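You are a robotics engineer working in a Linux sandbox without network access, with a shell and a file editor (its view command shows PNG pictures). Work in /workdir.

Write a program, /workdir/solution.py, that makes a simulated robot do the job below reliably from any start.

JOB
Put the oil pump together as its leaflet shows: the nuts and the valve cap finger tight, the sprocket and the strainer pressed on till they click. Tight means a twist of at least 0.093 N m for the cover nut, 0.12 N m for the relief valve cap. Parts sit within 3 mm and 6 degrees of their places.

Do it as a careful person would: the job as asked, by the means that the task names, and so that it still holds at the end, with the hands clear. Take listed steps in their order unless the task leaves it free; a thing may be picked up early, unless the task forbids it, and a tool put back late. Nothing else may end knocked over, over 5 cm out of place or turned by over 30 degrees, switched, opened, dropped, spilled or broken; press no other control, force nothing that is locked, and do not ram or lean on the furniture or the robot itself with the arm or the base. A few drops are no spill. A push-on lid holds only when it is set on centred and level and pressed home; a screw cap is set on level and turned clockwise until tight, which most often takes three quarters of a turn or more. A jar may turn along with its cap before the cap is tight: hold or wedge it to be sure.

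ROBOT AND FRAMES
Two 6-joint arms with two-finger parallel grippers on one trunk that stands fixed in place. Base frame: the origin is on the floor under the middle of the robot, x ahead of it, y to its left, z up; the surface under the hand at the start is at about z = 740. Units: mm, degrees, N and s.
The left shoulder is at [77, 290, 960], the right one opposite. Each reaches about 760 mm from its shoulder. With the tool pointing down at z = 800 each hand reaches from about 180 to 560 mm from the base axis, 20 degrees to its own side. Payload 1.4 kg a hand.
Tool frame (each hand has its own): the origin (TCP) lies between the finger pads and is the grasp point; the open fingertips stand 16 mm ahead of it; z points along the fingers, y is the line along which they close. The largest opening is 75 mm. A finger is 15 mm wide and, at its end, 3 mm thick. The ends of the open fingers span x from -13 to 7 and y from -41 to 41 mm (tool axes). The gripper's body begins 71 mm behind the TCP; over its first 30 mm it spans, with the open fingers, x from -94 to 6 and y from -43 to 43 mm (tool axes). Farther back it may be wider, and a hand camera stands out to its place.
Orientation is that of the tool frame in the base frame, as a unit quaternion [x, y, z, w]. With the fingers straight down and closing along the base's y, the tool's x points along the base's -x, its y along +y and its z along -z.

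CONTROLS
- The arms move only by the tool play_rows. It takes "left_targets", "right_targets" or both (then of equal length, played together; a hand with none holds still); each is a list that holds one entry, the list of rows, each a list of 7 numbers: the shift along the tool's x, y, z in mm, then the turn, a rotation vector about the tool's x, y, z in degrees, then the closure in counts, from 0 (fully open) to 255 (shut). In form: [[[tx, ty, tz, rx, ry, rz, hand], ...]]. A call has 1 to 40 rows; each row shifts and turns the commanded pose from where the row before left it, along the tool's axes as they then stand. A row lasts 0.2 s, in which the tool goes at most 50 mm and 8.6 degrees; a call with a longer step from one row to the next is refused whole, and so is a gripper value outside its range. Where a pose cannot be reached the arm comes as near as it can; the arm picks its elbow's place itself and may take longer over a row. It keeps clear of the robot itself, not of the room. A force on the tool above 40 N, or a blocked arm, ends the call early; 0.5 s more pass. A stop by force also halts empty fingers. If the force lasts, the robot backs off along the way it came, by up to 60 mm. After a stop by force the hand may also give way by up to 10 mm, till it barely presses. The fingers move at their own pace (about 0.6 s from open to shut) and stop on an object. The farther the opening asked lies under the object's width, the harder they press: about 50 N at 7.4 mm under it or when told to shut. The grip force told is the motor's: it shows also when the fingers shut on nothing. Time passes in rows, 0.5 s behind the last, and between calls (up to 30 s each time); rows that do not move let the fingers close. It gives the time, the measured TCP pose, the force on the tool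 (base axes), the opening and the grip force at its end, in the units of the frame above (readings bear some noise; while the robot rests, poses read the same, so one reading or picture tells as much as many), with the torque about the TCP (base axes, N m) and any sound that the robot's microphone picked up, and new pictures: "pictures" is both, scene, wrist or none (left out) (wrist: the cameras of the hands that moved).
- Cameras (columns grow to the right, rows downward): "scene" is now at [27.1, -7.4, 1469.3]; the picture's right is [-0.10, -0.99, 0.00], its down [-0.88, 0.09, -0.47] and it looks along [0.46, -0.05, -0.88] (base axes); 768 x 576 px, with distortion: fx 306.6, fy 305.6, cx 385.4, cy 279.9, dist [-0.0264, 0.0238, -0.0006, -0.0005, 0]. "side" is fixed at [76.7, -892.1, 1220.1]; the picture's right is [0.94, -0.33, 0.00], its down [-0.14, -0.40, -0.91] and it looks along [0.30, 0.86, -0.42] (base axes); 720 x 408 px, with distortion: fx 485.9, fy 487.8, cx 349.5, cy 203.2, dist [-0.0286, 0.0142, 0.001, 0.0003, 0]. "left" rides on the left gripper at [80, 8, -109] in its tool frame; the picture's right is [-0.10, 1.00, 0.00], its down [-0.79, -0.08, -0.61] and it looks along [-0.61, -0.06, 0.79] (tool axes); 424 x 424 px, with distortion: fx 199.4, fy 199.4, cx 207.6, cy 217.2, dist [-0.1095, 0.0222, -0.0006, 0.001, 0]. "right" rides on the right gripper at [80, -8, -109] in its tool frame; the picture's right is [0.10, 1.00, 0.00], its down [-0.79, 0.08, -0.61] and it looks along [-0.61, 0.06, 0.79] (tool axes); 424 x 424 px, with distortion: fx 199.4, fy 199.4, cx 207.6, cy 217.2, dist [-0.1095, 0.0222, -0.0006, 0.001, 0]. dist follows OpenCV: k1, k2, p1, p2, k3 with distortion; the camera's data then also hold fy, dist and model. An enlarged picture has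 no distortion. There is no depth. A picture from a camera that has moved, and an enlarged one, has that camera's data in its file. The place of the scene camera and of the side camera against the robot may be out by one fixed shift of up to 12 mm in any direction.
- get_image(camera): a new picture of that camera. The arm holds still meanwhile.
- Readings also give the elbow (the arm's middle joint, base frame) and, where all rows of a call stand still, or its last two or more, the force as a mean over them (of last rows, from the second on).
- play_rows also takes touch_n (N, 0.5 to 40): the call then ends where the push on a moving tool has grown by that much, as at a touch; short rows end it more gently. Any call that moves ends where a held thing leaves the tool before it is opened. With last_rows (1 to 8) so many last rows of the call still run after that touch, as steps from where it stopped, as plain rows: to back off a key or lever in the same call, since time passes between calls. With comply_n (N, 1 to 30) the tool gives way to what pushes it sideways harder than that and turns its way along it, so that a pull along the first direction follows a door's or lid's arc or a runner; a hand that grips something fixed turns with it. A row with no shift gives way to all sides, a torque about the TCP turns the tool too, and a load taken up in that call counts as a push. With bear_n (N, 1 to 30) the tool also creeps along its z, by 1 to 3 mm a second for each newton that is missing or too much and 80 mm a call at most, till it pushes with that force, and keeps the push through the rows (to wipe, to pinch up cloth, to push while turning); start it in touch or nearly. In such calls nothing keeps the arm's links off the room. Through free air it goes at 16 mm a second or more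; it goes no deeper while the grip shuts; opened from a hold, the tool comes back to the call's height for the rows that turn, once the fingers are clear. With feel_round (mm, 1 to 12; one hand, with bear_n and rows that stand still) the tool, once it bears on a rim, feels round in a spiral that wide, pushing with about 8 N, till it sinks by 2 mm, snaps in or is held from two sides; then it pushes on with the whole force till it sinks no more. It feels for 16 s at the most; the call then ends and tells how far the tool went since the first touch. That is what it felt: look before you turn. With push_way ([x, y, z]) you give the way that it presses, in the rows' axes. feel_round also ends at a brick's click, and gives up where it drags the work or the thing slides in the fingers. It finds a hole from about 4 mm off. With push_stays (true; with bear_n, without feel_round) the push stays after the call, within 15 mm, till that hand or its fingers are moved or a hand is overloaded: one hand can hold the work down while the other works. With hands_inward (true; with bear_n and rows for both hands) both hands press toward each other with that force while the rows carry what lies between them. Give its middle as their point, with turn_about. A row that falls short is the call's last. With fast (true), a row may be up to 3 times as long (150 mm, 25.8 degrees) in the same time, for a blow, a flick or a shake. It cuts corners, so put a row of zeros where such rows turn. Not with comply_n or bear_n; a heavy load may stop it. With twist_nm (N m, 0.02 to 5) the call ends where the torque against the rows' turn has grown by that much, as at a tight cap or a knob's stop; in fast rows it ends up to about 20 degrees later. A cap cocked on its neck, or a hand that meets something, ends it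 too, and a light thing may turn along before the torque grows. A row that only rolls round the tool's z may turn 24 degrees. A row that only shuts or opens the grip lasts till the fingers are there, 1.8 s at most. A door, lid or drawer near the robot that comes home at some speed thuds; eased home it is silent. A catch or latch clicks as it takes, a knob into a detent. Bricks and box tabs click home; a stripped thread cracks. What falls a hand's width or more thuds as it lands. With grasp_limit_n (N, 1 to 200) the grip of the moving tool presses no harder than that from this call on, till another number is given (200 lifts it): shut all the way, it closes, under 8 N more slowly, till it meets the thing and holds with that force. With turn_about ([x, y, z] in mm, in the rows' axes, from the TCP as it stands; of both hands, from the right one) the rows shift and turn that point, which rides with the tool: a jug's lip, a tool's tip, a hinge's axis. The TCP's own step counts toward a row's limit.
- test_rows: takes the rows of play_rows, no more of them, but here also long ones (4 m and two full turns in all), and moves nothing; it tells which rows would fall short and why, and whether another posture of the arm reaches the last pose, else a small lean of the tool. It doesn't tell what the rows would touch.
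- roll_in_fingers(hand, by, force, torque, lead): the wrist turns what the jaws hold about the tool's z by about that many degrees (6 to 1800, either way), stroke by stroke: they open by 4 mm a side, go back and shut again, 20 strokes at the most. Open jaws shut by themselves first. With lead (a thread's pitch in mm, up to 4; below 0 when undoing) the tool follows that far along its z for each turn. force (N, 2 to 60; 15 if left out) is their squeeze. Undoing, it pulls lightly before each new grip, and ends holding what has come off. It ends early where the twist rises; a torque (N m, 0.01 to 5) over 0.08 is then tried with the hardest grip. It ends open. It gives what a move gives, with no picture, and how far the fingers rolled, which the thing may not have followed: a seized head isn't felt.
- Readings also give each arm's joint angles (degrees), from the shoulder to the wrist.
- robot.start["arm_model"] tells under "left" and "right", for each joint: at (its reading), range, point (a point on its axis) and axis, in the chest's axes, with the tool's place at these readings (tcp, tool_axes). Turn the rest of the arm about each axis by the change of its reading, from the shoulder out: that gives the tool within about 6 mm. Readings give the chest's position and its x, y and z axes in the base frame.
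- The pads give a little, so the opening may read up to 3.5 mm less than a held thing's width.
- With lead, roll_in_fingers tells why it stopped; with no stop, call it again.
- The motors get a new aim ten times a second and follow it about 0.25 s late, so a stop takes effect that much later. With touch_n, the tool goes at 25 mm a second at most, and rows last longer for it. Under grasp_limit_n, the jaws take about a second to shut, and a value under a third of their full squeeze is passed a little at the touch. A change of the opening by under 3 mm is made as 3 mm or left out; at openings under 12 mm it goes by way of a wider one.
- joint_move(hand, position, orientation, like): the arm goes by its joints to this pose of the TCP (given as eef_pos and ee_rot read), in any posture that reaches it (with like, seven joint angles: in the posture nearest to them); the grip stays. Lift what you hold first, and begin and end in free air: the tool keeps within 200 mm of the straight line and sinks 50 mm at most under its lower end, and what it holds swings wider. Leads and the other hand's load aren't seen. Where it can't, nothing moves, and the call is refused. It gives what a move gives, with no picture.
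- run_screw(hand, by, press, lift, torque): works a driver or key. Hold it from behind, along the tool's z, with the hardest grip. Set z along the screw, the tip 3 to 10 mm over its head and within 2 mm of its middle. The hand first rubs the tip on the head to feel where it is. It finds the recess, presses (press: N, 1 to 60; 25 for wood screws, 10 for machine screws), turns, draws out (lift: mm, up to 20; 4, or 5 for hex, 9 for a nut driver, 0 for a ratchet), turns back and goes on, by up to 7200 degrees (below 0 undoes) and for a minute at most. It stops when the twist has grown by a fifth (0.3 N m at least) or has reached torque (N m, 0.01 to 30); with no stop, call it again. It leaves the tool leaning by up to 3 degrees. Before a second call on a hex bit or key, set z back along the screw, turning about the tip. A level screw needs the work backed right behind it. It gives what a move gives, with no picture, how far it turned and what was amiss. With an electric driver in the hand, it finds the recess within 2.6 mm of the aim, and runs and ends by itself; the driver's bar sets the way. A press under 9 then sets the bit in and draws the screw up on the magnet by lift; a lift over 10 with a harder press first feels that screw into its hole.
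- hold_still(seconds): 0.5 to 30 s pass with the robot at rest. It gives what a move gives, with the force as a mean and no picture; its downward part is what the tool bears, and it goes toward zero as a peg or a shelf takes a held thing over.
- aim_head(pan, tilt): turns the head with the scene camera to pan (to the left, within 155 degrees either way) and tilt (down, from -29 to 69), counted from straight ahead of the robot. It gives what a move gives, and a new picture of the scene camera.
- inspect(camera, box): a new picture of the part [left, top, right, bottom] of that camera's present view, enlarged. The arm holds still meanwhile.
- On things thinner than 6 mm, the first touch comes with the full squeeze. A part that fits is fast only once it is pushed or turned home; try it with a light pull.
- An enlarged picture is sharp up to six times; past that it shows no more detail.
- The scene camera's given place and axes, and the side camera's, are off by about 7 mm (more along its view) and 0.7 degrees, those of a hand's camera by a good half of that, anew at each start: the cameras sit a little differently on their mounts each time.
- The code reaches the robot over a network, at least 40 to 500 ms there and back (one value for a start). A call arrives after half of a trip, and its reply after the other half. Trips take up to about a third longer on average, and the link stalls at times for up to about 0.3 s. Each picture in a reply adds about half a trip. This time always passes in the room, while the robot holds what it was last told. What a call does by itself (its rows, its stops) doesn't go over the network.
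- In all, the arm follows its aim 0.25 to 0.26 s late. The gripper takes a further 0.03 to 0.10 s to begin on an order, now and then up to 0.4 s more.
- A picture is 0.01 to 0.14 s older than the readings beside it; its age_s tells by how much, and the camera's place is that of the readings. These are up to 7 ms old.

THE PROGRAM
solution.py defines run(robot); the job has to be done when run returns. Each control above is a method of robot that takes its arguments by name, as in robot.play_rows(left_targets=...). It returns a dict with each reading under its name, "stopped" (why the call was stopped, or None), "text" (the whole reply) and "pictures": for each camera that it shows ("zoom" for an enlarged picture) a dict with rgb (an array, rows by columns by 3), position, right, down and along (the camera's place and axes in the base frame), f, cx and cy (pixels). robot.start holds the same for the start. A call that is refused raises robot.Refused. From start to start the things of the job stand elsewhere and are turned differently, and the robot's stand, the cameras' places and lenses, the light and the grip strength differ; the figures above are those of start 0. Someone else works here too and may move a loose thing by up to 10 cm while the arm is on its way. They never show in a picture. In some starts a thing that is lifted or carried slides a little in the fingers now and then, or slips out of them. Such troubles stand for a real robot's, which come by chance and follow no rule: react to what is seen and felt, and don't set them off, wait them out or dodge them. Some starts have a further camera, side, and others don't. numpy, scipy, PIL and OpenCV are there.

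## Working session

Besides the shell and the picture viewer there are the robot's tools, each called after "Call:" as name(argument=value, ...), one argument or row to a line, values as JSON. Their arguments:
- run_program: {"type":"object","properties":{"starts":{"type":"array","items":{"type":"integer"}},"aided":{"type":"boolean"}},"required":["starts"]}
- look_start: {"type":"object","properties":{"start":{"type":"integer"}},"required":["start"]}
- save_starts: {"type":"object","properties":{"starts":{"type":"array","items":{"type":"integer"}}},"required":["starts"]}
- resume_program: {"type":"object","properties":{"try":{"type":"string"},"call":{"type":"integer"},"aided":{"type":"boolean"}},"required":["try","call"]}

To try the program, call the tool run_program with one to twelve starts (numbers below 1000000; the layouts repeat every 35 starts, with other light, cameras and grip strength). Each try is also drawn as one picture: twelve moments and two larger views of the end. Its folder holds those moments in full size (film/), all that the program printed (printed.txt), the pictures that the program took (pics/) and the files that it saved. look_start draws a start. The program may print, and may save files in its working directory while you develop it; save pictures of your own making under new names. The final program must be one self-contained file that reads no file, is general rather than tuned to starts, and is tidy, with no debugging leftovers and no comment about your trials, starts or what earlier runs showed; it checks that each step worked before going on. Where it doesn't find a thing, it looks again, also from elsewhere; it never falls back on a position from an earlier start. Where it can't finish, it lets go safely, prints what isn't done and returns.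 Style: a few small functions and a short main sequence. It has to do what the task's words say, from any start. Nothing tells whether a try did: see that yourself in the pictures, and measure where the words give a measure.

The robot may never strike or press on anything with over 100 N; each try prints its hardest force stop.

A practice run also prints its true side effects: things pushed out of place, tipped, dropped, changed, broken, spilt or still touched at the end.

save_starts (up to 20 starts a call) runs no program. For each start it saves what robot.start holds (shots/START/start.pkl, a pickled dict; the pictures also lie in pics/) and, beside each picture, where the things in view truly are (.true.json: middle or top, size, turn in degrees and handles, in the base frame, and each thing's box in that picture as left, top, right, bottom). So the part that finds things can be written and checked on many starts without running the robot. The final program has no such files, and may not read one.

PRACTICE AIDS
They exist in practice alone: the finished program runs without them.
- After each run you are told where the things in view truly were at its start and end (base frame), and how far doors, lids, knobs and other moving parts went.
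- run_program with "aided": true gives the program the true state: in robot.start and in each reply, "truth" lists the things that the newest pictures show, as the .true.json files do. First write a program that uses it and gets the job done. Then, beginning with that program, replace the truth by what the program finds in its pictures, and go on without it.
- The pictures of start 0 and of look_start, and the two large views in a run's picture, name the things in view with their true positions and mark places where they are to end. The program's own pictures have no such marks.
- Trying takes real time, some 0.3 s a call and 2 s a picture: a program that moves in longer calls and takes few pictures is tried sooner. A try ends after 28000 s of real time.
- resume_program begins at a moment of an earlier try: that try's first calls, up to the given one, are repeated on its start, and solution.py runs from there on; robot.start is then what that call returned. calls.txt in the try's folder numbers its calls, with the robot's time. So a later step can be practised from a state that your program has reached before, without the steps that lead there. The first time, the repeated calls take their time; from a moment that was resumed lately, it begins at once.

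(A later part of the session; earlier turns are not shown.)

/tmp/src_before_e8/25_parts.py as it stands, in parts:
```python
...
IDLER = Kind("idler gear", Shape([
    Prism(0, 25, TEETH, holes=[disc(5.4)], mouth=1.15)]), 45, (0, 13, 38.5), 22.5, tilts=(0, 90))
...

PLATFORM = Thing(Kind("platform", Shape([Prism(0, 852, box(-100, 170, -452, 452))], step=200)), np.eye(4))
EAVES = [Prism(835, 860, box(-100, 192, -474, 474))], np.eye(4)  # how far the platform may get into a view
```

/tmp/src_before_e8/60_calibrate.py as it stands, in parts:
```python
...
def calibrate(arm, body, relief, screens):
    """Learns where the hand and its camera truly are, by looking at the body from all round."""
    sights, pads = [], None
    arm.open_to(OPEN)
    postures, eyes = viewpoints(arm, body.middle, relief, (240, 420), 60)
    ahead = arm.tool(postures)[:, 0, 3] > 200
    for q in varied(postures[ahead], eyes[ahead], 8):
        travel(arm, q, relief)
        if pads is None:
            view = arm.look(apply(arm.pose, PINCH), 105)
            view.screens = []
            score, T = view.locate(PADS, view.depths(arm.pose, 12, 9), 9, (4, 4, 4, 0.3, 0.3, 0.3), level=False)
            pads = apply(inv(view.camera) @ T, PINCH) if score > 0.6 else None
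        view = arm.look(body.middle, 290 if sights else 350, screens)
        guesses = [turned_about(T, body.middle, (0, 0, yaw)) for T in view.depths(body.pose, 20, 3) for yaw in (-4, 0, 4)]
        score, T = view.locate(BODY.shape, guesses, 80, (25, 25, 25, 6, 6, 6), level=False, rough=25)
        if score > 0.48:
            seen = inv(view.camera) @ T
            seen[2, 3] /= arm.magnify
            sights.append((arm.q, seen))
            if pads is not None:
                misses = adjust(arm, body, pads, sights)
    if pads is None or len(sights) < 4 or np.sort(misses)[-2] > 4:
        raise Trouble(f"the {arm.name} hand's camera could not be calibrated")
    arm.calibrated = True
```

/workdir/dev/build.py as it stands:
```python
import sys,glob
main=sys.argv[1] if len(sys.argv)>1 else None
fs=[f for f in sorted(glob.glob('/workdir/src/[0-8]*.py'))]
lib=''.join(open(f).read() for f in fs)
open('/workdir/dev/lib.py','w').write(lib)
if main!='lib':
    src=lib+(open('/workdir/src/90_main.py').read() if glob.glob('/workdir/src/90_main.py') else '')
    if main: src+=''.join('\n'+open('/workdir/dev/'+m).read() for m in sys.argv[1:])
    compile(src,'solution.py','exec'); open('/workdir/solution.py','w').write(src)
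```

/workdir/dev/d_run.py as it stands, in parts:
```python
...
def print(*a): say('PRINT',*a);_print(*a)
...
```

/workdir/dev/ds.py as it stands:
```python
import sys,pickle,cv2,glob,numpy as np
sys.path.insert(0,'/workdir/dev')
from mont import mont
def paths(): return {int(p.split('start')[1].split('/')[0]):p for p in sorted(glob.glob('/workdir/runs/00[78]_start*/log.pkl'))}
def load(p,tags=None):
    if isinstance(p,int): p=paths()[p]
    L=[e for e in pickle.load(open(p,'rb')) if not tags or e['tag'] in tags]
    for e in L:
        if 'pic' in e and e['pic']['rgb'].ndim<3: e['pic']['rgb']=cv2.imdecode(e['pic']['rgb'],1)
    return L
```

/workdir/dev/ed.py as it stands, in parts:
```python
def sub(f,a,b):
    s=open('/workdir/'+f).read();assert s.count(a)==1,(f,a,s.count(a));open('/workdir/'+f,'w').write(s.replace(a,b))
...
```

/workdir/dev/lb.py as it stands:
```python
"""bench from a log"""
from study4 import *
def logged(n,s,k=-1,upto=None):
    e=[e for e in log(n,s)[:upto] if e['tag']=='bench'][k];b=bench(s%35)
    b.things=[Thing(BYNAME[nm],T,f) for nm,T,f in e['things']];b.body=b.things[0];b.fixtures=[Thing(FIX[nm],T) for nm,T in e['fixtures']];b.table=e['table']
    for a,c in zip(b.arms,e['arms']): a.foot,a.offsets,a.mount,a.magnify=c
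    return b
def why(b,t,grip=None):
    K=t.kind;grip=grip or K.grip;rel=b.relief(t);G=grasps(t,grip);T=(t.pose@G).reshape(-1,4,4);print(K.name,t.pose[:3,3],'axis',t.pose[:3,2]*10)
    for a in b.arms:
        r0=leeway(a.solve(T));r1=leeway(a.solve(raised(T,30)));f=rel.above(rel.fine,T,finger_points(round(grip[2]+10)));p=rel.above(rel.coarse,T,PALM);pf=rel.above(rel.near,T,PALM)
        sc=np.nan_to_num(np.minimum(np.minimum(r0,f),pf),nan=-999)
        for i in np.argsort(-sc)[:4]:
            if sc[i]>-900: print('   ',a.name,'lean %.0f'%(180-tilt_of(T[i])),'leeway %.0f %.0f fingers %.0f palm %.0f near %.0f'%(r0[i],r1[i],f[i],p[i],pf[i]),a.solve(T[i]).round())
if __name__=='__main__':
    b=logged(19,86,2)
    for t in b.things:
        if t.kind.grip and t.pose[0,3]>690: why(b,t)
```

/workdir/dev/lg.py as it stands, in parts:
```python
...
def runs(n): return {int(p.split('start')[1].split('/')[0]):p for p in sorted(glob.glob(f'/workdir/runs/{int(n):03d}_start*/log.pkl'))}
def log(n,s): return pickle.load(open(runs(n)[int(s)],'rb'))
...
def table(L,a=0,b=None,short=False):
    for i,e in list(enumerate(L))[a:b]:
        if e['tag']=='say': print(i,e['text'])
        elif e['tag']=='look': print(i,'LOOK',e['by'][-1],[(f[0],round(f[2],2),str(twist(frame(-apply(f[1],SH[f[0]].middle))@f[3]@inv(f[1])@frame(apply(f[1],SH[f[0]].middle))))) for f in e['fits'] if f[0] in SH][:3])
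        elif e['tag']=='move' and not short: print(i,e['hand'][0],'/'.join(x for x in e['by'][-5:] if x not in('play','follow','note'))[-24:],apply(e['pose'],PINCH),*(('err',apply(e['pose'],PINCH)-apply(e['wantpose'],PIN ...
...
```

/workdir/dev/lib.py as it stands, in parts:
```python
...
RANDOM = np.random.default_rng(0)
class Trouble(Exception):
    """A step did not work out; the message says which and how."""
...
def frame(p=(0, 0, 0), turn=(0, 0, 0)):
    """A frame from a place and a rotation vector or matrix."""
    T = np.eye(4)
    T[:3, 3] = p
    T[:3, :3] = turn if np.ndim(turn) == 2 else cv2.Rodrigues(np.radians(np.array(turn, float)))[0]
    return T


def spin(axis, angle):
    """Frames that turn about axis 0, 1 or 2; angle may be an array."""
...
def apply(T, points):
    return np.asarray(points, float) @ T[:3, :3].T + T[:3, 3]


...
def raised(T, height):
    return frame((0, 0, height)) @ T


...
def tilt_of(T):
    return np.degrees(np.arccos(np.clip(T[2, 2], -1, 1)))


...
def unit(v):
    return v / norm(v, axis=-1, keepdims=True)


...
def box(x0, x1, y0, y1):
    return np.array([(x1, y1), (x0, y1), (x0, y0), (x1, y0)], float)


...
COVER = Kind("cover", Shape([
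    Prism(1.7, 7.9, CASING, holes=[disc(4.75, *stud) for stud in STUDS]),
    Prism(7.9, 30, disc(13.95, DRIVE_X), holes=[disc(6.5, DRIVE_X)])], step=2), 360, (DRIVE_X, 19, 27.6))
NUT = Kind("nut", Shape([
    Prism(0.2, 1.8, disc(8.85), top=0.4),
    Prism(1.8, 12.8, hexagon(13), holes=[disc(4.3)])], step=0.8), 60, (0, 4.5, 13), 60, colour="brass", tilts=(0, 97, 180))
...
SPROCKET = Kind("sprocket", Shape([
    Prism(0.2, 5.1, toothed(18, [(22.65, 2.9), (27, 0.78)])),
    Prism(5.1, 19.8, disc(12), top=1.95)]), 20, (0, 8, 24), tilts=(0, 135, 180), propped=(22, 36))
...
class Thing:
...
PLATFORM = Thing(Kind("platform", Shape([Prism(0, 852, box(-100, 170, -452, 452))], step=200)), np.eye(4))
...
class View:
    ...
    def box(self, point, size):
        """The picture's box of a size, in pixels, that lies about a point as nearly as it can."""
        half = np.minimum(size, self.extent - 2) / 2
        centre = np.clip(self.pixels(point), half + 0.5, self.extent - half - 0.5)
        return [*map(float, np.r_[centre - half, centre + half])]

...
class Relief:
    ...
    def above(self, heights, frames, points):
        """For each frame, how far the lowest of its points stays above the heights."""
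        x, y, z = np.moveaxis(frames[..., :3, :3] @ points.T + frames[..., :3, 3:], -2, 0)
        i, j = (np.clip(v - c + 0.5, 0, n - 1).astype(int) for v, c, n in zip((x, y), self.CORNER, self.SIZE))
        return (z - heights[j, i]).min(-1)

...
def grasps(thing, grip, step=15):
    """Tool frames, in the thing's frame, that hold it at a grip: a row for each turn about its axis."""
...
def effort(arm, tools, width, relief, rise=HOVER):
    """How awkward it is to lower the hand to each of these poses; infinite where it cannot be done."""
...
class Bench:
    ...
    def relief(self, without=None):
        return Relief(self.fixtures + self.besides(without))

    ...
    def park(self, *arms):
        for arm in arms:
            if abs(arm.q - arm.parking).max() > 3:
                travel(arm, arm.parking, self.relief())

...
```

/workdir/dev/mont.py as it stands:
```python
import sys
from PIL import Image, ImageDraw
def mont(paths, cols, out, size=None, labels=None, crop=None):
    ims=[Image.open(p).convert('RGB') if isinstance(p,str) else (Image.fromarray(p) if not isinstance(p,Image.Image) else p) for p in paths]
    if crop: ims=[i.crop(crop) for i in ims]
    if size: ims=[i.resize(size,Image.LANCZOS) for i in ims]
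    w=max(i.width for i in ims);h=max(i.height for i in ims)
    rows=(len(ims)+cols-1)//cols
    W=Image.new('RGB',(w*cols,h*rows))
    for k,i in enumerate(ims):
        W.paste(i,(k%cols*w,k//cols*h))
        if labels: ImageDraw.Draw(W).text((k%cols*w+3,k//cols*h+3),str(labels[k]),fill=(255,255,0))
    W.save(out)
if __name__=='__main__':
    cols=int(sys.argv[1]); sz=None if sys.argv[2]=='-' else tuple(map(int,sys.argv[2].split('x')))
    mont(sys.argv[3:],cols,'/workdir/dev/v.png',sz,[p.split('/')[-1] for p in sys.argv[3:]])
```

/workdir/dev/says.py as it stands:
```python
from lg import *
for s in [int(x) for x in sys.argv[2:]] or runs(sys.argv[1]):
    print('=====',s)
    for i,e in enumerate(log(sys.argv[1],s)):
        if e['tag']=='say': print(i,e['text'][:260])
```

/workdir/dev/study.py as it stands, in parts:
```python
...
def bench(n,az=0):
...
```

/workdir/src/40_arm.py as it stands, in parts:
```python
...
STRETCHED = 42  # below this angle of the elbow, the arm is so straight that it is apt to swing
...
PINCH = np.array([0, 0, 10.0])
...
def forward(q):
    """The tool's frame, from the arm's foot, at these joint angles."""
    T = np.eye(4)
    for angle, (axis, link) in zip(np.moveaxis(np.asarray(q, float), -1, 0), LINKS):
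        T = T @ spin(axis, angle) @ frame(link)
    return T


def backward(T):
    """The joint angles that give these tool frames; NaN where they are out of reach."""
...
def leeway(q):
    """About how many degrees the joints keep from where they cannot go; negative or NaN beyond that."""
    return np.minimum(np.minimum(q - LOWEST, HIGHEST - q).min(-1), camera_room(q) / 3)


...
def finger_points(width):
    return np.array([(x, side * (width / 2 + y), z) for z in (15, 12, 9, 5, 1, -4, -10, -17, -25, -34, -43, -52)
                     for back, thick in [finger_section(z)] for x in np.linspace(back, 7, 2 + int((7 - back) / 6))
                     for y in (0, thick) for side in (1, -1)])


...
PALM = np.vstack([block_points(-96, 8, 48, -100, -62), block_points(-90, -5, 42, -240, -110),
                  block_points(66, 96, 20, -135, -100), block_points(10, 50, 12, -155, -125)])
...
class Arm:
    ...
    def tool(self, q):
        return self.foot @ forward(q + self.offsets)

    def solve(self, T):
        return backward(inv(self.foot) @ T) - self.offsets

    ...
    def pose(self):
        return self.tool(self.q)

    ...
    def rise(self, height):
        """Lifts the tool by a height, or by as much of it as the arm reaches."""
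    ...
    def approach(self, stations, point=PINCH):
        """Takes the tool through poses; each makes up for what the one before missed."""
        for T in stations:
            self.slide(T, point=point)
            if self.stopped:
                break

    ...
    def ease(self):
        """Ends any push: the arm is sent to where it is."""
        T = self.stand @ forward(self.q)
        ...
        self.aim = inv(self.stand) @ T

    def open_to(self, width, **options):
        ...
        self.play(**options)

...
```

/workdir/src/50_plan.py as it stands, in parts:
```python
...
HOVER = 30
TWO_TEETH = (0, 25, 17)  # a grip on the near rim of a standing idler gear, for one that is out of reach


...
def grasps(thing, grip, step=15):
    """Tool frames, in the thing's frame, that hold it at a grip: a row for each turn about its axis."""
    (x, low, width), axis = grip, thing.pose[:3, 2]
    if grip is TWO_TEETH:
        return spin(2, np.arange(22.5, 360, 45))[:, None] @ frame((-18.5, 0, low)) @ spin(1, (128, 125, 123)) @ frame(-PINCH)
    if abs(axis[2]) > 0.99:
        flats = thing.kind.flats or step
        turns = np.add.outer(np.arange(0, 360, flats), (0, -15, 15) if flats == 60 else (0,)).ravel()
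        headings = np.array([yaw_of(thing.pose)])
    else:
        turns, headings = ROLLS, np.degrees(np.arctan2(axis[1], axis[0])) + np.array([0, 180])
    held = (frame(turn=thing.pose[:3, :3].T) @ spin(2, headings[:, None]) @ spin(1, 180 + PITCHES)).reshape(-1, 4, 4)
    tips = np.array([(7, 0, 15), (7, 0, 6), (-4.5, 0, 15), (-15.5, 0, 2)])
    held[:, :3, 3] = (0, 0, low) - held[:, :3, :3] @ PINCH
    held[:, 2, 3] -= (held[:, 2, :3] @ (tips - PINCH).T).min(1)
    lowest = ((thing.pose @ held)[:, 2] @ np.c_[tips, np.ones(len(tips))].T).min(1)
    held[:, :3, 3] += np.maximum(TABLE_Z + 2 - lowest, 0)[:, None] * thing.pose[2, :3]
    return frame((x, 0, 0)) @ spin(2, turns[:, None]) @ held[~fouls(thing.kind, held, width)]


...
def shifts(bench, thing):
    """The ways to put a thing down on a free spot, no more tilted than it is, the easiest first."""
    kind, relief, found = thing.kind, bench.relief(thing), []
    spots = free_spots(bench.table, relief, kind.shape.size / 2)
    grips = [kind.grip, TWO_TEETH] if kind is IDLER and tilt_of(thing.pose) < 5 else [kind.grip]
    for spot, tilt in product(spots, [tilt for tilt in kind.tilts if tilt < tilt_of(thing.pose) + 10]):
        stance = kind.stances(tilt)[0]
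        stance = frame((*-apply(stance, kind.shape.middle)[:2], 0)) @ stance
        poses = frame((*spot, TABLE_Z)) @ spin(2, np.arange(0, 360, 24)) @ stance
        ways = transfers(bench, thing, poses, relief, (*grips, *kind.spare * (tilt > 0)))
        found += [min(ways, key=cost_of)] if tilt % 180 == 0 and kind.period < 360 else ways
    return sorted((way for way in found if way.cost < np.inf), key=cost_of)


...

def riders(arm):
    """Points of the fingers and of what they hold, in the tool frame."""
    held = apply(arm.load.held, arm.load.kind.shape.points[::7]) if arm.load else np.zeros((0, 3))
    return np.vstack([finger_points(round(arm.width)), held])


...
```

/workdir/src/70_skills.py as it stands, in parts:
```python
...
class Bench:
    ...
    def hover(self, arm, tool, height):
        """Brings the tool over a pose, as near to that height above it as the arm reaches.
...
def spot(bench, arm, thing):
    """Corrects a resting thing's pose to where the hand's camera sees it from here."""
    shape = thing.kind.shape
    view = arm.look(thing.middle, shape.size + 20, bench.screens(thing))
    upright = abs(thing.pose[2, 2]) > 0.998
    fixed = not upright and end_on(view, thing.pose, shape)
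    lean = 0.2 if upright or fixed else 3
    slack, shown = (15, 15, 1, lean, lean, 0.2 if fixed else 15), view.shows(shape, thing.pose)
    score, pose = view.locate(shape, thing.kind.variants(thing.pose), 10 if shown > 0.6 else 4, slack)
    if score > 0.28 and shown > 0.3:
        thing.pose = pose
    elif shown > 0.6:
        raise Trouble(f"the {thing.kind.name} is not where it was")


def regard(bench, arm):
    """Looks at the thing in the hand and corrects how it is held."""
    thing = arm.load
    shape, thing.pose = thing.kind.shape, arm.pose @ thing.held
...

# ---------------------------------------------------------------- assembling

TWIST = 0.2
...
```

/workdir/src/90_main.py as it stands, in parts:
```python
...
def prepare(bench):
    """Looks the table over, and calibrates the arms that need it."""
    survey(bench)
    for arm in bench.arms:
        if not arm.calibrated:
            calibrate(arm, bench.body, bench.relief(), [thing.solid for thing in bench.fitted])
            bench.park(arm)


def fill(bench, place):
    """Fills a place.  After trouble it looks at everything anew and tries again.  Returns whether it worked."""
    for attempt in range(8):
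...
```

View /workdir/runs/028_start166/film.png

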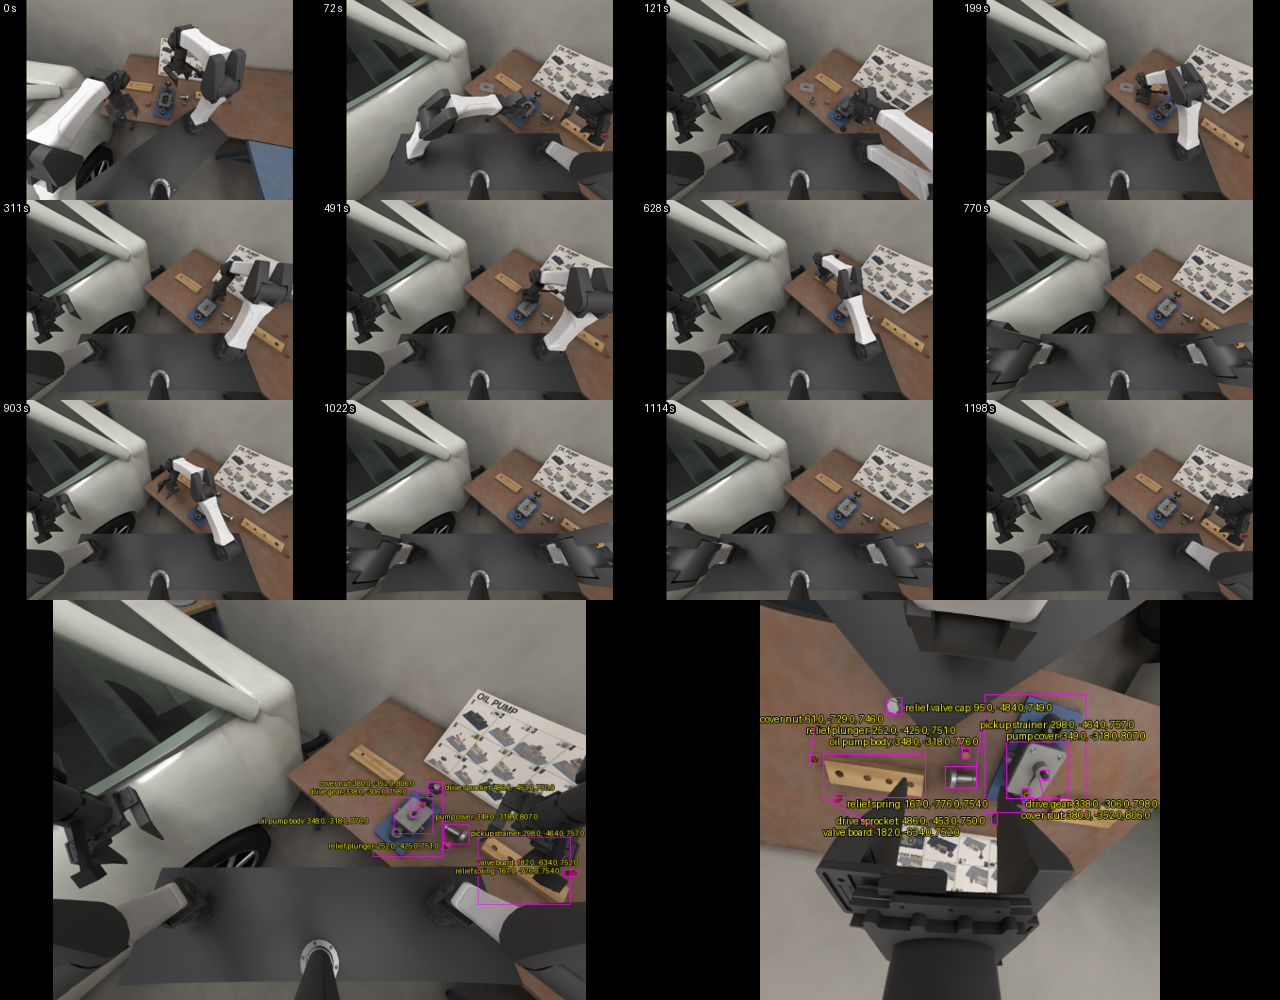

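```bash
cd /workdir/dev; export OPENBLAS_NUM_THREADS=1; python3 - <<'E'
from lb import *
rows=[]
for n in (22,24,28):
    for s in runs(n):
        L=log(n,s)
        tr=[t for e in L if e['tag']=='overview' for t in e['truth'] if t['name']=='oil pump body'][:1]
        es=[e for e in L if e['tag']=='bench']
        if not tr or len(es)<2: continue
        e=es[1];Tt=frame((*tr[0]['centre'][:2],740),(0,0,tr[0]['yaw']));D=e['body']@inv(Tt)
        out=[]
        for side,c in zip((1,-1),e['arms']):
            st=frame((60,300*side,960));q=np.array([-15.*side,20,110,50,0,0])
            est=(c[0]@forward(q+c[1])-st@forward(q))[:2,3];p=np.array([170,400.*side,740]);out+=[*est,*(apply(D,p)-p)[:2]]
        rows.append(out)
r=np.array(rows);print(len(r),'true sd',r[:,[2,3,6,7]].std(0))
m=(r[:,:2]+r[:,4:6])/2
print('own',(r[:,:2]-r[:,2:4]).std(0),(r[:,4:6]-r[:,6:]).std(0),(r[:,:2]-r[:,2:4]).mean(0),(r[:,4:6]-r[:,6:]).mean(0))
print('mean',(m-r[:,2:4]).std(0),(m-r[:,6:]).std(0),(m-r[:,6:]).mean(0))
b=logged(28,166,-1,351);t=[t for t in b.things if t.kind is NUT and not t.fitted][0]
for dx in (0,-2,-4,-6,-8,-10,-14):
    b.fixtures[0]=Thing(PLATFORM.kind,frame((dx,0,0)))
    print(dx,effort(b.arms[1],(t.pose@grasps(t,NUT.grip)).reshape(-1,4,4),13,b.relief(t)).min())
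L=log(28,191)
idx=[i for i,e in enumerate(L) if e['tag']=='say' and e['text'].startswith('plan idler')]
for a in idx[:4]:
    for i in range(a,a+22):
        e=L[i]
        if e['tag']=='move':
            if L[i+1]['tag']=='move' and L[i+1]['by']==e['by'] and 'wantpose' not in e: continue
            print(i,e['by'][-4:-2],apply(e['pose'],PINCH),'err',apply(e['pose'],PINCH)-apply(e['wantpose'],PINCH) if 'wantpose' in e else '','q',e['q'].round()[1:4],'aim',backward(e['aim']).round()[1:4] if 'aim' in e else None,'F',e['F'],'w',e['w'],(e['stopped'] or '')[:70],'OUT' if 'out of reach' in (e['text'] or '') else '')
        else: table(L,i,i+1)
        if 'PRINT' in (e.get('text') or '')[:6]: break
E
```

```text
36 true sd [8.4 8.  9.  8. ]
own [2.4 3.7] [2.4 3.8] [-0.6  0.9] [-1.3 -1.2]
mean [3.3 2.8] [3.3 2.8] [-1.3 -0.2]
0 inf
-2 inf
-4 47.90624834482741
-6 14.808809696202193
-8 10.808809696202193
-10 10.808809696202193
-14 10.808809696202193
97 plan idler gear left final=False grip 25 tilt 0>0 cost 54.4 lean 55>55 q [-16.  82.  34.  15.   2.  -1.] [-33.  40. 120. -23.  31.  23.] 0.1s
98 ['take', 'open_to'] [650.8 154.2 819. ] err  q [64. 49. 33.] aim [65. 48. 33.] F [4.0, -0.2, -0.5] w 27.3  
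100 ['move', 'travel'] [710.9 124.8 799. ] err  q [77. 37. 17.] aim [78. 34. 18.] F [-0.8, -0.3, 0.5] w 27.3  
101 LOOK spot [('idler gear', 0.39, '[ 4.7 -0.   1.2 -0.  -0.6  0.1]')]
103 ['slide', 'slide'] [714.7 123.  777.3] err [-1.6  0.2 -7.5] q [84. 26. 21.] aim [85. 25. 22.] F [3.9, -0.8, -0.3] w 27.3  
105 ['slide', 'slide'] [720.4 121.4 790.9] err [ 4.1 -1.4 16. ] q [81. 33. 15.] aim [83. 30. 17.] F [-6.5, 1.7, 1.1] w 27.3  
107 ['slide', 'slide'] [714.2 123.4 755.1] err [ -2.    0.6 -11.7] q [86. 28. 18.] aim [87. 26. 19.] F [2.6, -0.8, 0.0] w 27.3  
109 ['slide', 'slide'] [715.7 122.3 762.7] err [ 0.2 -0.8 -0.1] q [84. 30. 16.] aim [84. 30. 16.] F [-0.4, 0.7, 0.5] w 27.3  
111 ['slide', 'slide'] [715.7 123.2 764.5] err [-0.4  0.5 -0.8] q [84. 30. 17.] aim [84. 30. 17.] F [-1.1, 0.8, -0.1] w 27.3  
113 ['slide', 'slide'] [715.8 123.2 764.6] err [-0.2  0.2 -1.4] q [84. 30. 17.] aim [84. 29. 17.] F [-0.1, 0.0, 0.2] w 27.3  
115 ['slide', 'slide'] [714.9 123.3 764.2] err [-1.2  0.4 -1.9] q [84. 30. 17.] aim [85. 29. 17.] F [-1.2, 0.8, -0.8] w 27.3  
117 ['clasp', 'open_to'] [715.4 123.  764.6] err  q [84. 30. 17.] aim [85. 29. 17.] F [0.6, -0.4, -0.1] w 0.0  
118 PRINT Attempt 1 at the idler gear: the fingers missed the idler gear.
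139 plan idler gear left final=False grip 25 tilt 0>0 cost 45.1 lean 55>55 q [-16.  81.  35.  14.   1.  -1.] [-33.  40. 120. -23.  31.  23.] 0.1s
140 ['take', 'open_to'] [643.8 139.8 816.1] err  q [63. 53. 28.] aim [63. 53. 29.] F [1.0, 0.1, 1.1] w 27.3  
142 ['move', 'travel'] [710.  121.9 799. ] err  q [77. 37. 17.] aim [78. 36. 18.] F [-0.7, -0.4, 0.0] w 27.3  
143 LOOK spot [('idler gear', 0.39, '[ 4.6  2.2  1.4 -0.  -0.8 -0.9]')]
145 ['slide', 'slide'] [716.8 125.5 787.7] err [ 1.4 -0.3  2.6] q [81. 31. 18.] aim [81. 33. 17.] F [3.3, -0.9, 0.2] w 27.3  
147 ['slide', 'slide'] [716.2 126.  776.8] err [0.8 0.2 1.6] q [81. 34. 15.] aim [82. 34. 14.] F [-3.5, 0.3, 1.7] w 27.3  
149 ['slide', 'slide'] [714.7 126.2 762.9] err [-0.7  0.3 -4.2] q [82. 34. 14.] aim [82. 35. 13.] F [-1.6, -0.9, 0.6] w 27.3  
151 ['slide', 'slide'] [715.2 126.1 761.8] err [ 0.   0.1 -3.9] q [83. 33. 14.] aim [82. 34. 14.] F [1.2, 0.4, -0.9] w 27.3  
153 ['slide', 'slide'] [714.3 126.3 761. ] err [-1.1  0.4 -4.3] q [83. 33. 15.] aim [82. 34. 14.] F [1.0, -0.1, -0.1] w 27.3  
155 ['slide', 'slide'] [714.7 126.6 764.4] err [-0.4  0.6 -0.6] q [83. 31. 16.] aim [82. 33. 15.] F [2.0, -0.6, 0.4] w 27.3  
157 ['slide', 'slide'] [714.9 126.3 769.6] err [-0.3  0.2  3.4] q [81. 37. 12.] aim [81. 36. 13.] F [-4.4, 1.8, 0.5] w 27.3  
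159 ['clasp', 'open_to'] [715.1 126.2 770.6] err  q [81. 37. 12.] aim [81. 36. 13.] F [-4.0, 1.4, -0.1] w 0.0  
160 PRINT Attempt 2 at the idler gear: the fingers missed the idler gear.
186 plan idler gear left final=False grip 25 tilt 0>0 cost 50.8 lean 55>55 q [-16.  83.  32.  16.   2.  -1.] [ -7.  33. 132.  -9.  48.  49.] 0.1s
187 ['take', 'open_to'] [646.5 140.3 825.4] err  q [65. 45. 35.] aim [66. 45. 35.] F [-1.2, 1.1, 0.7] w 26.9  
189 ['move', 'travel'] [719.1 126.4 806.3] err  q [79. 31. 20.] aim [80. 32. 20.] F [2.4, -1.0, 0.8] w 26.9  
190 LOOK spot [('idler gear', 0.38, '[ 3.7 -3.4  1.3 -0.4 -0.6 -2. ]')]
192 ['slide', 'slide'] [711.6 125.  768.5] err [ -6.7   1.9 -17.3] q [84. 27. 21.] aim [83. 29. 20.] F [4.7, -0.2, -0.1] w 26.9  
194 ['slide', 'slide'] [721.7 121.2 786.2] err [ 3.5 -1.9 10.4] q [83. 28. 18.] aim [83. 29. 17.] F [0.1, -0.2, 0.1] w 26.9  
196 ['slide', 'slide'] [720.2 121.9 771.1] err [ 2.  -1.1  3.3] q [86. 26. 18.] aim [85. 29. 17.] F [1.8, -1.1, -0.9] w 26.9  
198 ['slide', 'slide'] [714.5 123.8 760.2] err [-4.4  1.2 -8.7] q [85. 29. 18.] aim [85. 29. 18.] F [-1.8, 0.5, -1.2] w 26.9  
200 ['slide', 'slide'] [717.2 123.6 765.7] err [0.3 0.2 0.6] q [85. 28. 17.] aim [84. 30. 16.] F [2.2, -1.1, 0.5] w 26.9  
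202 ['slide', 'slide'] [714.4 124.4 754.9] err [ -3.5   1.2 -12.1] q [87. 26. 19.] aim [85. 28. 17.] F [5.7, -1.9, -1.5] w 26.9  
204 ['slide', 'slide'] [722.4 121.  785.1] err [ 5.5 -2.6 21.8] q [82. 32. 14.] aim [83. 31. 15.] F [-6.1, 1.4, 0.5] w 26.9  
205 PRINT Attempt 3 at the idler gear: something is in the way of the left hand.
233 plan idler gear left final=False grip 25 tilt 0>0 cost 51.4 lean 55>55 q [-16.  82.  33.  16.   2.  -1.] [-33.  40. 120. -23.  31.  23.] 0.1s
234 ['take', 'open_to'] [642.2 141.8 824.2] err  q [65. 46. 35.] aim [65. 46. 36.] F [-0.2, 0.0, 0.4] w 27.3  
236 ['move', 'travel'] [717.3 126.1 805.4] err  q [79. 32. 19.] aim [79. 33. 19.] F [3.1, -0.6, 0.9] w 27.3  
237 LOOK spot [('idler gear', 0.37, '[ 2.  -2.8  1.2 -0.4 -0.5 -0.2]')]
239 ['slide', 'slide'] [709.9 124.9 777.1] err [-5.7  1.4 -8.6] q [79. 37. 15.] aim [80. 35. 16.] F [-3.7, 1.4, 0.3] w 27.3  
241 ['slide', 'slide'] [720.2 121.5 780.1] err [ 4.6 -2.   4.4] q [85. 24. 20.] aim [86. 24. 21.] F [3.0, 0.0, -0.7] w 27.3  
243 ['slide', 'slide'] [715.4 122.8 774.3] err [-0.2 -0.6  6.6] q [81. 35. 14.] aim [83. 33. 15.] F [-6.3, 1.0, 0.9] w 27.3  
245 ['slide', 'slide'] [714.5 123.9 764.5] err [-1.1  0.7 -5.5] q [82. 34. 14.] aim [83. 33. 15.] F [-1.1, 0.8, 1.1] w 27.3  
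247 ['slide', 'slide'] [714.9 123.4 763.7] err [-0.4 -0.2 -2.9] q [83. 32. 15.] aim [84. 32. 16.] F [1.5, -0.3, 0.5] w 27.3  
249 ['slide', 'slide'] [714.  124.  761.2] err [-1.4  0.6 -5.1] q [84. 31. 16.] aim [84. 31. 16.] F [0.4, 0.6, -0.4] w 27.3  
251 ['slide', 'slide'] [714.8 123.5 761.2] err [-0.2 -0.2 -4.2] q [85. 29. 17.] aim [84. 29. 18.] F [4.6, -0.9, -1.6] w 27.3  
252 PRINT Attempt 4 at the idler gear: something is in the way of the left hand.
```

```bash
cd /workdir/dev; export OPENBLAS_NUM_THREADS=1; python3 - <<'E'
from ed import *
sub('src/25_parts.py','box(-100, 170, -452, 452)','box(-100, 166, -452, 452)')
sub('src/90_main.py','''            bench.park(arm)

''','''            bench.park(arm)
    shift = np.mean([arm.tool(arm.parking) - arm.stand @ forward(arm.parking) for arm in bench.arms], 0)[:2, 3]
    bench.fixtures[0] = Thing(PLATFORM.kind, frame((*shift, 0)))

''')
E
python3 build.py lib; python3 - <<'E'
from lb import *
rows=[]
for n in (22,24,28):
    for s in runs(n):
        L=log(n,s)
        tr=[t for e in L if e['tag']=='overview' for t in e['truth'] if t['name']=='oil pump body'][:1]
        es=[e for e in L if e['tag']=='bench']
        if not tr or len(es)<2: continue
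        e=es[1];Tt=frame((*tr[0]['centre'][:2],740),(0,0,tr[0]['yaw']));D=e['body']@inv(Tt)
        out=[]
        for q0 in ([40.,-22,112,86,0,0],[0,20,110,50,0,0],[0,10,120,50,0,0]):
            est=[]
            for side,c in zip((1,-1),e['arms']):
                st=frame((60,300*side,960));q=np.array(q0)*(side,1,1,1,1,1)
                est.append((c[0]@forward(q+c[1])-st@forward(q))[:2,3])
            p=np.array([170,-400.,740]);out+=[*(np.mean(est,0)-(apply(D,p)-p)[:2])]
        rows.append(out)
r=np.array(rows);print(r.std(0),r.mean(0))
b=logged(28,191,2)
for t in b.things:
    if t.kind.grip and t.pose[0,3]>690:
        T=(t.pose@grasps(t,t.kind.grip)).reshape(-1,4,4);rel=b.relief(t)
        for a in b.arms:
            c=effort(a,T,t.kind.grip[2],rel)
            for i in np.argsort(c)[:3]:
                if c[i]<np.inf: print(t.kind.name,t.pose[:3,3],a.name,'cost %.1f lean %.0f'%(c[i],180-tilt_of(T[i])),a.solve(T[i]).round(),'palm %.0f'%rel.above(rel.coarse,T[i],PALM))
# drag poses
t=[t for t in b.things if t.kind is IDLER][0];rel=b.relief(t);a=b.arms[0]
U=RANDOM.uniform;n=60000
T=spin(2,U(-40,10,n))@spin(1,U(95,140,n))@spin(2,U(-110,110,n))
tips=finger_points(0);low=tips[(T[:,2,:3]@tips.T).argmin(1)]
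T[:,:3,3]=apply(t.pose,(0,0,25))-np.einsum('nij,nj->ni',T[:,:3,:3],low)
q=a.solve(T);palm=rel.above(rel.coarse,T,PALM);ok=(leeway(q)>3)&(palm>5)&(low[:,2]>14)
for i in np.nonzero(ok)[0][np.argsort(-q[ok,2])][:300:30]: print(q[i].round(),'lean %.0f palm %.0f'%(180-tilt_of(T[i]),palm[i]),low[i],T[i,2,:3]*10)
E
```

```text
[4.1 6.7 3.1 2.3 3.1 2.2] [-1.   2.6 -1.2  0.8 -1.2  0.8]
spring [ 708.2 -145.8  739.8] right cost 37.1 lean 46 [  9.  72.  47.  16. -13. -18.] palm -3
spring [ 708.2 -145.8  739.8] right cost 41.2 lean 42 [ 10.  78.  33.  28. -12. -18.] palm 0
nut [ 737.  -266.4  740.2] right cost 39.5 lean 46 [ 1. 77. 41. 16. -3. -7.] palm -3
[-17.  77.  56.  -8.  14.  94.] lean 61 palm 5 [ 7. -3. 15.] [-0.3  8.8 -4.8]
[-17.  77.  55.  -7.  13.  85.] lean 61 palm 6 [ 7. -3. 15.] [-1.5  8.6 -4.8]
[-18.  78.  54.  -7.  10.  83.] lean 61 palm 6 [ 7. -3. 15.] [-1.6  8.6 -4.8]
[-16.  78.  53. -10. -10. -63.] lean 65 palm 6 [ 7.  3. 15.] [-5.1 -7.5 -4.2]
[-16.  78.  53.  -4.  16.  84.] lean 61 palm 7 [ 7. -3. 15.] [-1.9  8.5 -4.9]
[-15.  78.  53.  -3. -10. -95.] lean 59 palm 9 [ 7.  3. 15.] [-0.4 -8.5 -5.2]
[-19.  78.  53.  -7.   6.  72.] lean 62 palm 5 [ 7. -3. 15.] [-2.9  8.4 -4.6]
[-17.  78.  52.  -1.  15.  93.] lean 58 palm 10 [ 7. -3. 15.] [-0.7  8.5 -5.2]
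[-13.  79.  52.  -5.  -4. -89.] lean 60 palm 7 [ 7.  3. 15.] [-0.7 -8.6 -5. ]
[-16.  78.  52.  -7. -12. -62.] lean 64 palm 8 [ 7.  3. 15.] [-5.2 -7.3 -4.3]
```

```bash
cd /workdir/dev; export OPENBLAS_NUM_THREADS=1; python3 - <<'E'
from ed import *
sub('src/90_main.py','''    shift = np.mean([arm.tool(arm.parking) - arm.stand @ forward(arm.parking) for arm in bench.arms], 0)[:2, 3]
    bench.fixtures[0] = Thing(PLATFORM.kind, frame((*shift, 0)))
''','''    bench.fixtures[0] = find_platform(bench.arms)
''')
sub('src/60_calibrate.py','''    arm.calibrated = True
''','''    arm.calibrated = True


def find_platform(arms):
    """The robot's own platform in the scene camera's frame, whose shift the calibrated arms tell."""
    q = np.array([0, 20, 110, 50, 0, 0])
    shift = np.mean([arm.tool(q) - arm.stand @ forward(q) for arm in arms], 0)[:2, 3]
    return Thing(PLATFORM.kind, frame((*shift, 0)))
''')
f='src/50_plan.py'
sub(f,'''TWO_TEETH = (0, 25, 17)  # a grip on the near rim of a standing idler gear, for one that is out of reach
''','')
sub(f,'''    if grip is TWO_TEETH:
        return spin(2, np.arange(22.5, 360, 45))[:, None] @ frame((-18.5, 0, low)) @ spin(1, (128, 125, 123)) @ frame(-PINCH)
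''','')
sub(f,'''    grips = [kind.grip, TWO_TEETH] if kind is IDLER and tilt_of(thing.pose) < 5 else [kind.grip]
''','')
sub(f,'(*grips, *kind.spare * (tilt > 0))','(kind.grip, *kind.spare * (tilt > 0))')
sub(f,'''def riders(arm):''','''def too_far(arm, thing, relief):
    """Whether a thing stands so far off that the arm could take it only at full stretch, if at all."""
    tools = thing.pose @ grasps(thing, thing.kind.grip).reshape(-1, 4, 4)
    easy = np.isfinite(effort(arm, tools, thing.kind.grip[2], relief)) & (arm.solve(tools)[:, 2] > STRETCHED - 4)
    return norm((thing.pose - arm.foot)[:2, 3]) > 650 and not easy.any()


def pull(arm, thing, relief):
    """The tool's pose in which a fingertip rests on a thing's top, and a free way to draw it towards the arm."""
    top, tips = apply(thing.pose, (thing.kind.grip[0], 0, thing.kind.shape.prisms[-1].z1)), finger_points(0)
    out, uniform, n = unit((top - arm.foot[:3, 3]) * (1, 1, 0)), RANDOM.uniform, 3000
    ways = [apply(spin(2, angle), -70 * out) for angle in (0, 15, -15, 30, -30, 45, -45)]
    rooms = [relief.above(relief.fine, np.array([frame(u * way) @ thing.pose for u in (0.4, 0.7, 1)]),
                          thing.kind.shape.points).mean() for way in ways]
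    way = ways[np.argmax(np.minimum(rooms, -4))]
    yaws = np.degrees(np.arctan2(out[1], out[0])) + uniform(-15, 15, n)
    tools = spin(2, yaws) @ spin(1, uniform(110, 140, n)) @ spin(2, uniform(-100, 100, n))
    lowest = tips[(tools[:, 2, :3] @ tips.T).argmin(1)]
    tools[:, :3, 3] = top + 4 * out - (tools[:, :3, :3] @ lowest[..., None])[..., 0]
    costs = np.max([effort(arm, frame(u * way) @ tools, 0, relief) for u in (0, 0.5, 1)], 0)
    costs += 3 * np.fmax(STRETCHED + 6 - arm.solve(tools)[:, 2], 0)
    if costs.min() == np.inf:
        raise Trouble(f"the {thing.kind.name} is out of reach")
    return tools[costs.argmin()], way


def riders(arm):''')
f='src/70_skills.py'
sub(f,'''# ---------------------------------------------------------------- assembling
''','''def drag(bench, thing):
    """Draws a squat thing nearer, with a fingertip that bears on its top."""
    arm = min(bench.arms, key=lambda arm: norm((thing.pose - arm.foot)[:2, 3]))
    (tool, way), expected = pull(arm, thing, bench.relief(thing)), thing.middle
    arm.open_to(0)
    bench.hover(arm, raised(tool, 20), 15)
    spot(bench, arm, thing)
    tool = frame(thing.middle - expected) @ tool
    arm.approach([raised(tool, height) for height in (20, 10, 3, -4, -4)])
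    arm.approach([frame(u * way) @ raised(tool, -2) for u in (0.2, 0.4, 0.6, 0.8, 1)])
    thing.pose = frame(way) @ thing.pose
    arm.ease()
    arm.rise(HOVER)


# ---------------------------------------------------------------- assembling
''')
sub(f,'''            raise Trouble(f"the {thing.kind.name} is not where it was")
        transfer, final''','''            raise Trouble(f"the {thing.kind.name} is not where it was")
        squat = thing.kind in (IDLER, COVER, NUT, SPROCKET) and tilt_of(thing.pose) < 5
        if squat and all(too_far(arm, thing, bench.relief(thing)) for arm in bench.arms):
            drag(bench, thing)
            continue
        transfer, final''')
E
python3 build.py lib; python3 - <<'E'
from lb import *
import time
for n,s in ((28,191),(28,226),(28,261),(24,121)):
    b=logged(n,s,2 if n==28 else -1)
    for t in b.things:
        if t.kind in (IDLER,NUT,COVER,SPROCKET):
            far=all(too_far(a,t,b.relief(t)) for a in b.arms)
            if t.pose[0,3]>690: print(s,t.kind.name,t.pose[:3,3],far)
            if far:
                a=min(b.arms,key=lambda a:norm((t.pose-a.foot)[:2,3]));t0=time.time();rel=b.relief(t)
                try: T,w=pull(a,t,rel)
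                except Trouble as e: print(e);continue
                print('  ',a.name,a.solve(T).round(),'lean %.0f palm %.0f'%(180-tilt_of(T),rel.above(rel.coarse,T,PALM)),T[2,:3]*10,w,'%.1fs'%(time.time()-t0))
                t.pose=frame(w)@t.pose
                print('   then',all(too_far(a,t,b.relief(t)) for a in b.arms),min(effort(a,t.pose@grasps(t,t.kind.grip).reshape(-1,4,4),t.kind.grip[2],rel).min() for a in b.arms))
E
```

```text
191 nut [ 737.  -266.4  740.2] False
191 idler gear [729.3 117.2 740.8] True
   left [-18.  79.  49.   0.  10.  90.] lean 58 palm 10 [-0.7  8.5 -5.3] [-61.3 -33.8   0. ] 0.2s
   then False 8.114090642969373
226 nut [ 728.5 -296.1  740.3] False
226 idler gear [727.3  85.6 741.8] True
   left [-15.  80.  48.   1.  -8. -96.] lean 58 palm 12 [-0.1 -8.4 -5.4] [-61.9 -32.7   0. ] 0.2s
   then False 7.649389478571068
261 nut [ 733.4 -289.5  740.2] False
261 idler gear [730.3  93.  741. ] True
   left [-15.  79.  50.  -2. -11. -93.] lean 60 palm 8 [-0.8 -8.6 -5.1] [-61.7 -33.1   0. ] 0.2s
   then False 8.148851539598642
121 nut [ 738.8 -283.1  740.1] False
121 idler gear [762.2 152.4 743.1] True
   left [-13.  84.  44.  -5.  12.  93.] lean 63 palm 4 [-0.2  8.9 -4.5] [-68.5  14.3   0. ] 0.1s
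   then False 7.202858619398791
```

```bash
cd /workdir/dev; export OPENBLAS_NUM_THREADS=1; python3 build.py d_log.py d_run.py; (timeout 500 python3 mock.py 16 2>&1 | tail -6) & (python3 says.py 28 143 | cut -c1-190 | grep -B8 -A3 "Attempt"; python3 says.py 28 160 | cut -c1-190 | grep -B4 -A8 "Attempt 1 at the idler"); wait
```

```text
699   recognised plunger 1.42 [ 317.5 -399.1  739.4] tilt 0 low 739.4
700   moved by [-3.3 -2.4 -0.7] True
702 plan plunger right final=True grip 12.5 tilt 0>0 cost 5.5 lean 31>31 q [-32.  19. 141.  13. -32. -76.] [66. 57. 55. 34.  0.  4.] 0.0s
722   fed [-0.6 -1.1 -1. ] over 0: at [94.6 -0.7 67.9] tilt 0.2 yaw 97 F [0.5, -0.1, -0.5] Mz -0.01 w 14.4 lag 3.5  
730 >> spring t 1203.5
735   recognised spring 1.21 [ 330.9 -366.8  739.9] tilt 0 low 740.9
736   moved by [-1.1 -1.6 -0. ] True
738 plan spring right final=True grip 16 tilt 0>0 cost 5.6 lean 31>31 q [-24.  19. 138.  18. -32. -82.] [66. 57. 55. 34.  0.  4.] 0.0s
749 PRINT Attempt 1 at the spring: the right arm cannot reach that far.
773 survey 11 parts ['strainer 75']
774 >> spring t 1277.6
778   recognised spring 1.23 [ 335.  -362.9  739.1] tilt 0 low 740.1
90 >> idler gear t 215.9
94   recognised idler gear 1.37 [514.6   4.  739.2] tilt 0 low 739.2
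95   moved by [-0.   0.3 -0.8] True
97 plan idler gear right final=True grip 13 tilt 0>0 cost 2.4 lean 16>16 q [33. 64. 53. 43. -2.  3.] [ 23.  31. 103.  28.   6.  31.] 0.0s
109 PRINT Attempt 1 at the idler gear: the right arm did not arrive: stopped in row 5 (right hand): the held thing left the tool; the commanded pose is now the measured one.
120 survey 11 parts ['strainer 74']
121 >> idler gear t 278.4
124   recognised idler gear 1.36 [533.3  80.8 738.9] tilt 0 low 738.9
125   moved by [-0.6  0.2 -1.1] True
127 plan idler gear right final=True grip 13 tilt 0>0 cost 4.9 lean 31>31 q [39. 64. 57. 24. -2.  2.] [ 27.  23. 119.   8.  15.  32.] 0.0s
153   fed [ 1.5  0.9 -1.4] over 0: at [14.3  1.1 40.8] tilt 0.7 yaw 147 F [-0.2, 0.0, 0.4] Mz -0.01 w 36.6 lag -0.5  
159   seen 0.71 high -0.1 [ 16.   -0.1  26.2   0.9   0.2 145.9]
160 >> cover t 361.5
Attempt 1 at the nut: no way was found to bring the nut to its place.
The oil pump is assembled.
MB 274 cpu 51 calls 745 looks 226
start 16 time 1816 looks 226
```

```bash
cd /workdir/dev; export OPENBLAS_NUM_THREADS=1; python3 lg.py t 28 143 738 764 | cut -c1-170; python3 - <<'E'
from lg import *
L=pickle.load(open('/tmp/log.pkl','rb'))
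for i,e in enumerate(L):
    if e['tag']=='say' and ('plan' in e['text'] or 'PRINT' in e['text'] or 'recog' in e['text']) and ('nut' in e['text'] or 'idler' in e['text']): print(i,e['text'][:180])
E
```

```text
738 plan spring right final=True grip 16 tilt 0>0 cost 5.6 lean 31>31 q [-24.  19. 138.  18. -32. -82.] [66. 57. 55. 34.  0.  4.] 0.0s
739 r fetch/take/open_to [ 332.7 -389.3  798.4] F [0.7 0.9 0.1] Mz 0.0 w 23.9  
740 r hover/move/travel [ 330.2 -367.2  795.5] F [ 0.5 -0.4  0.7] Mz 0.02 w 23.9  
741 LOOK spot [('relief spring', 0.44, '[ 5.3  6.3  1.7  0.  -0.1  4.1]')]
742 r approach/slide/slide [ 334.3 -360.   781.9] err [-1.9  0.5 -1.6] F [-0.9 -0.2  0.8] Mz -0.03 w 23.9  
743 r approach/slide/slide [ 337.2 -360.9  774. ] err [ 1.  -0.3  0.4] F [-0.7 -0.3  0.3] Mz 0.01 w 23.9  
744 r approach/slide/slide [ 338.6 -361.   766.5] err [ 2.4 -0.5  0.9] F [ 0.3  0.1 -0.4] Mz -0.01 w 23.9  
745 r close_in/slide/slide [ 336.8 -360.8  765.8] err [-0.2 -0.1 -0.1] F [ 0.7 -0.6  0.4] Mz 0.0 w 23.9  
746 r take/clasp/open_to [ 336.  -360.1  765.2] F [ 0.  -0.4  0. ] Mz 0.01 w 12.9  
747 r rise/slide/slide [ 334.1 -359.1  792.5] err [-1.9  1.  -2.7] F [-0.3 -0.2 -1.1] Mz 0.0 w 12.9  
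748 LOOK regard [('relief spring', 0.41, '[ 0.   1.5  1.   0.6 -0.2 -0.1]'), ('relief spring', 0.49, '[-0.   1.1  0.3  6.1 -2.9 -0.7]')]
749 PRINT Attempt 1 at the spring: the right arm cannot reach that far.
750 r fill/clear_hands/ease [ 334.2 -359.2  792.3] F [ 0.5  0.6 -0.7] Mz -0.01 w 12.9  
751 r rise/slide/slide [ 332.  -358.3  805.5] err [-2.2  1.  -1.8] F [ 0.7  0.  -0.6] Mz 0.04 w 12.9  
752 r hover/move/travel [ 339.3 -354.5  790.5] F [ 0.2 -0.6  0.1] Mz -0.01 w 12.9  
753 r approach/slide/slide [ 340.9 -355.3  775.1] err [ 1.4 -0.4  0.3] F [-0.1 -0.5  0.1] Mz 0.05 w 12.9  
754 r approach/slide/slide [ 339.3 -355.1  767.4] err [-0.2 -0.3  0.6] F [-0.2 -0.9  0.4] Mz 0.0 w 12.9  
755 r feed/slide/slide [ 339.6 -355.1  764.2] err [ 0.1 -0.2  2.9] F [-0.7  0.7  4.9] Mz 0.02 w 12.9  
756 r feed/slide/slide [ 340.2 -354.9  762.7] err [ 0.7 -0.1  4.5] F [-2.  -0.1  7.9] Mz -0.01 w 12.9  
757 r feed/slide/slide [ 340.4 -355.   762.7] err [ 0.9 -0.2  0. ] F [-1.8 -0.8  8.5] Mz 0.01 w 12.9  
758 r feed/slide/slide [ 340.7 -355.2  762.3] err [ 1.2 -0.4 -0.4] F [-0.5 -0.4  7.9] Mz 0.01 w 12.9  
759 r feed/slide/slide [ 341.1 -355.3  761.8] err [ 1.6 -0.5 -0.4] F [0.2 0.  7.7] Mz -0.01 w 12.9  
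760 r feed/slide/slide [ 340.9 -355.3  761.6] err [ 1.4 -0.4 -0.1] F [-0.5  0.2  7. ] Mz -0.02 w 12.9  
761 r ds/set_down/release/ease [ 341.4 -355.3  762.3] F [-0.3 -0.2  1.7] Mz 0.03 w 12.9  
762 r set_down/release/open_to [ 341.4 -355.5  762.2] F [ 0.8 -0.1  0.2] Mz 0.01 w 23.9  
763 r set_down/slide/slide [ 338.  -354.3  788.9] err [-2.8  0.9 -3.3] F [ 0.2 -1.2 -0.9] Mz 0.02 w 23.9  
92 plan idler gear left final=True grip 13 tilt 0>0 cost 49.4 lean 52>52 q [-16.  78.  41.   9.   1.   1.] [-48.  64.  59.   8. -19. -16.] 0.1s
176 plan nut right final=True grip 4.5 tilt 0>0 cost 3.2 lean 24>24 q [ -1.  40. 104.  14. -10. -23.] [ 14.  54.  61.  47. -16. -40.] 0.0s
484 plan nut right final=True grip 4.5 tilt 0>0 cost 13.1 lean 42>42 q [26. 69. 55. 16. 13. 14.] [ 17.  27. 114.   4. -26. -32.] 0.0s
645 PRINT Attempt 1 at the nut: no way was found to bring the nut to its place.
661 plan nut right final=True grip 4.5 tilt 0>0 cost 13.2 lean 42>42 q [26. 69. 55. 16. 13. 14.] [ 12.  21. 124.  -5. -17. -19.] 0.0s
```

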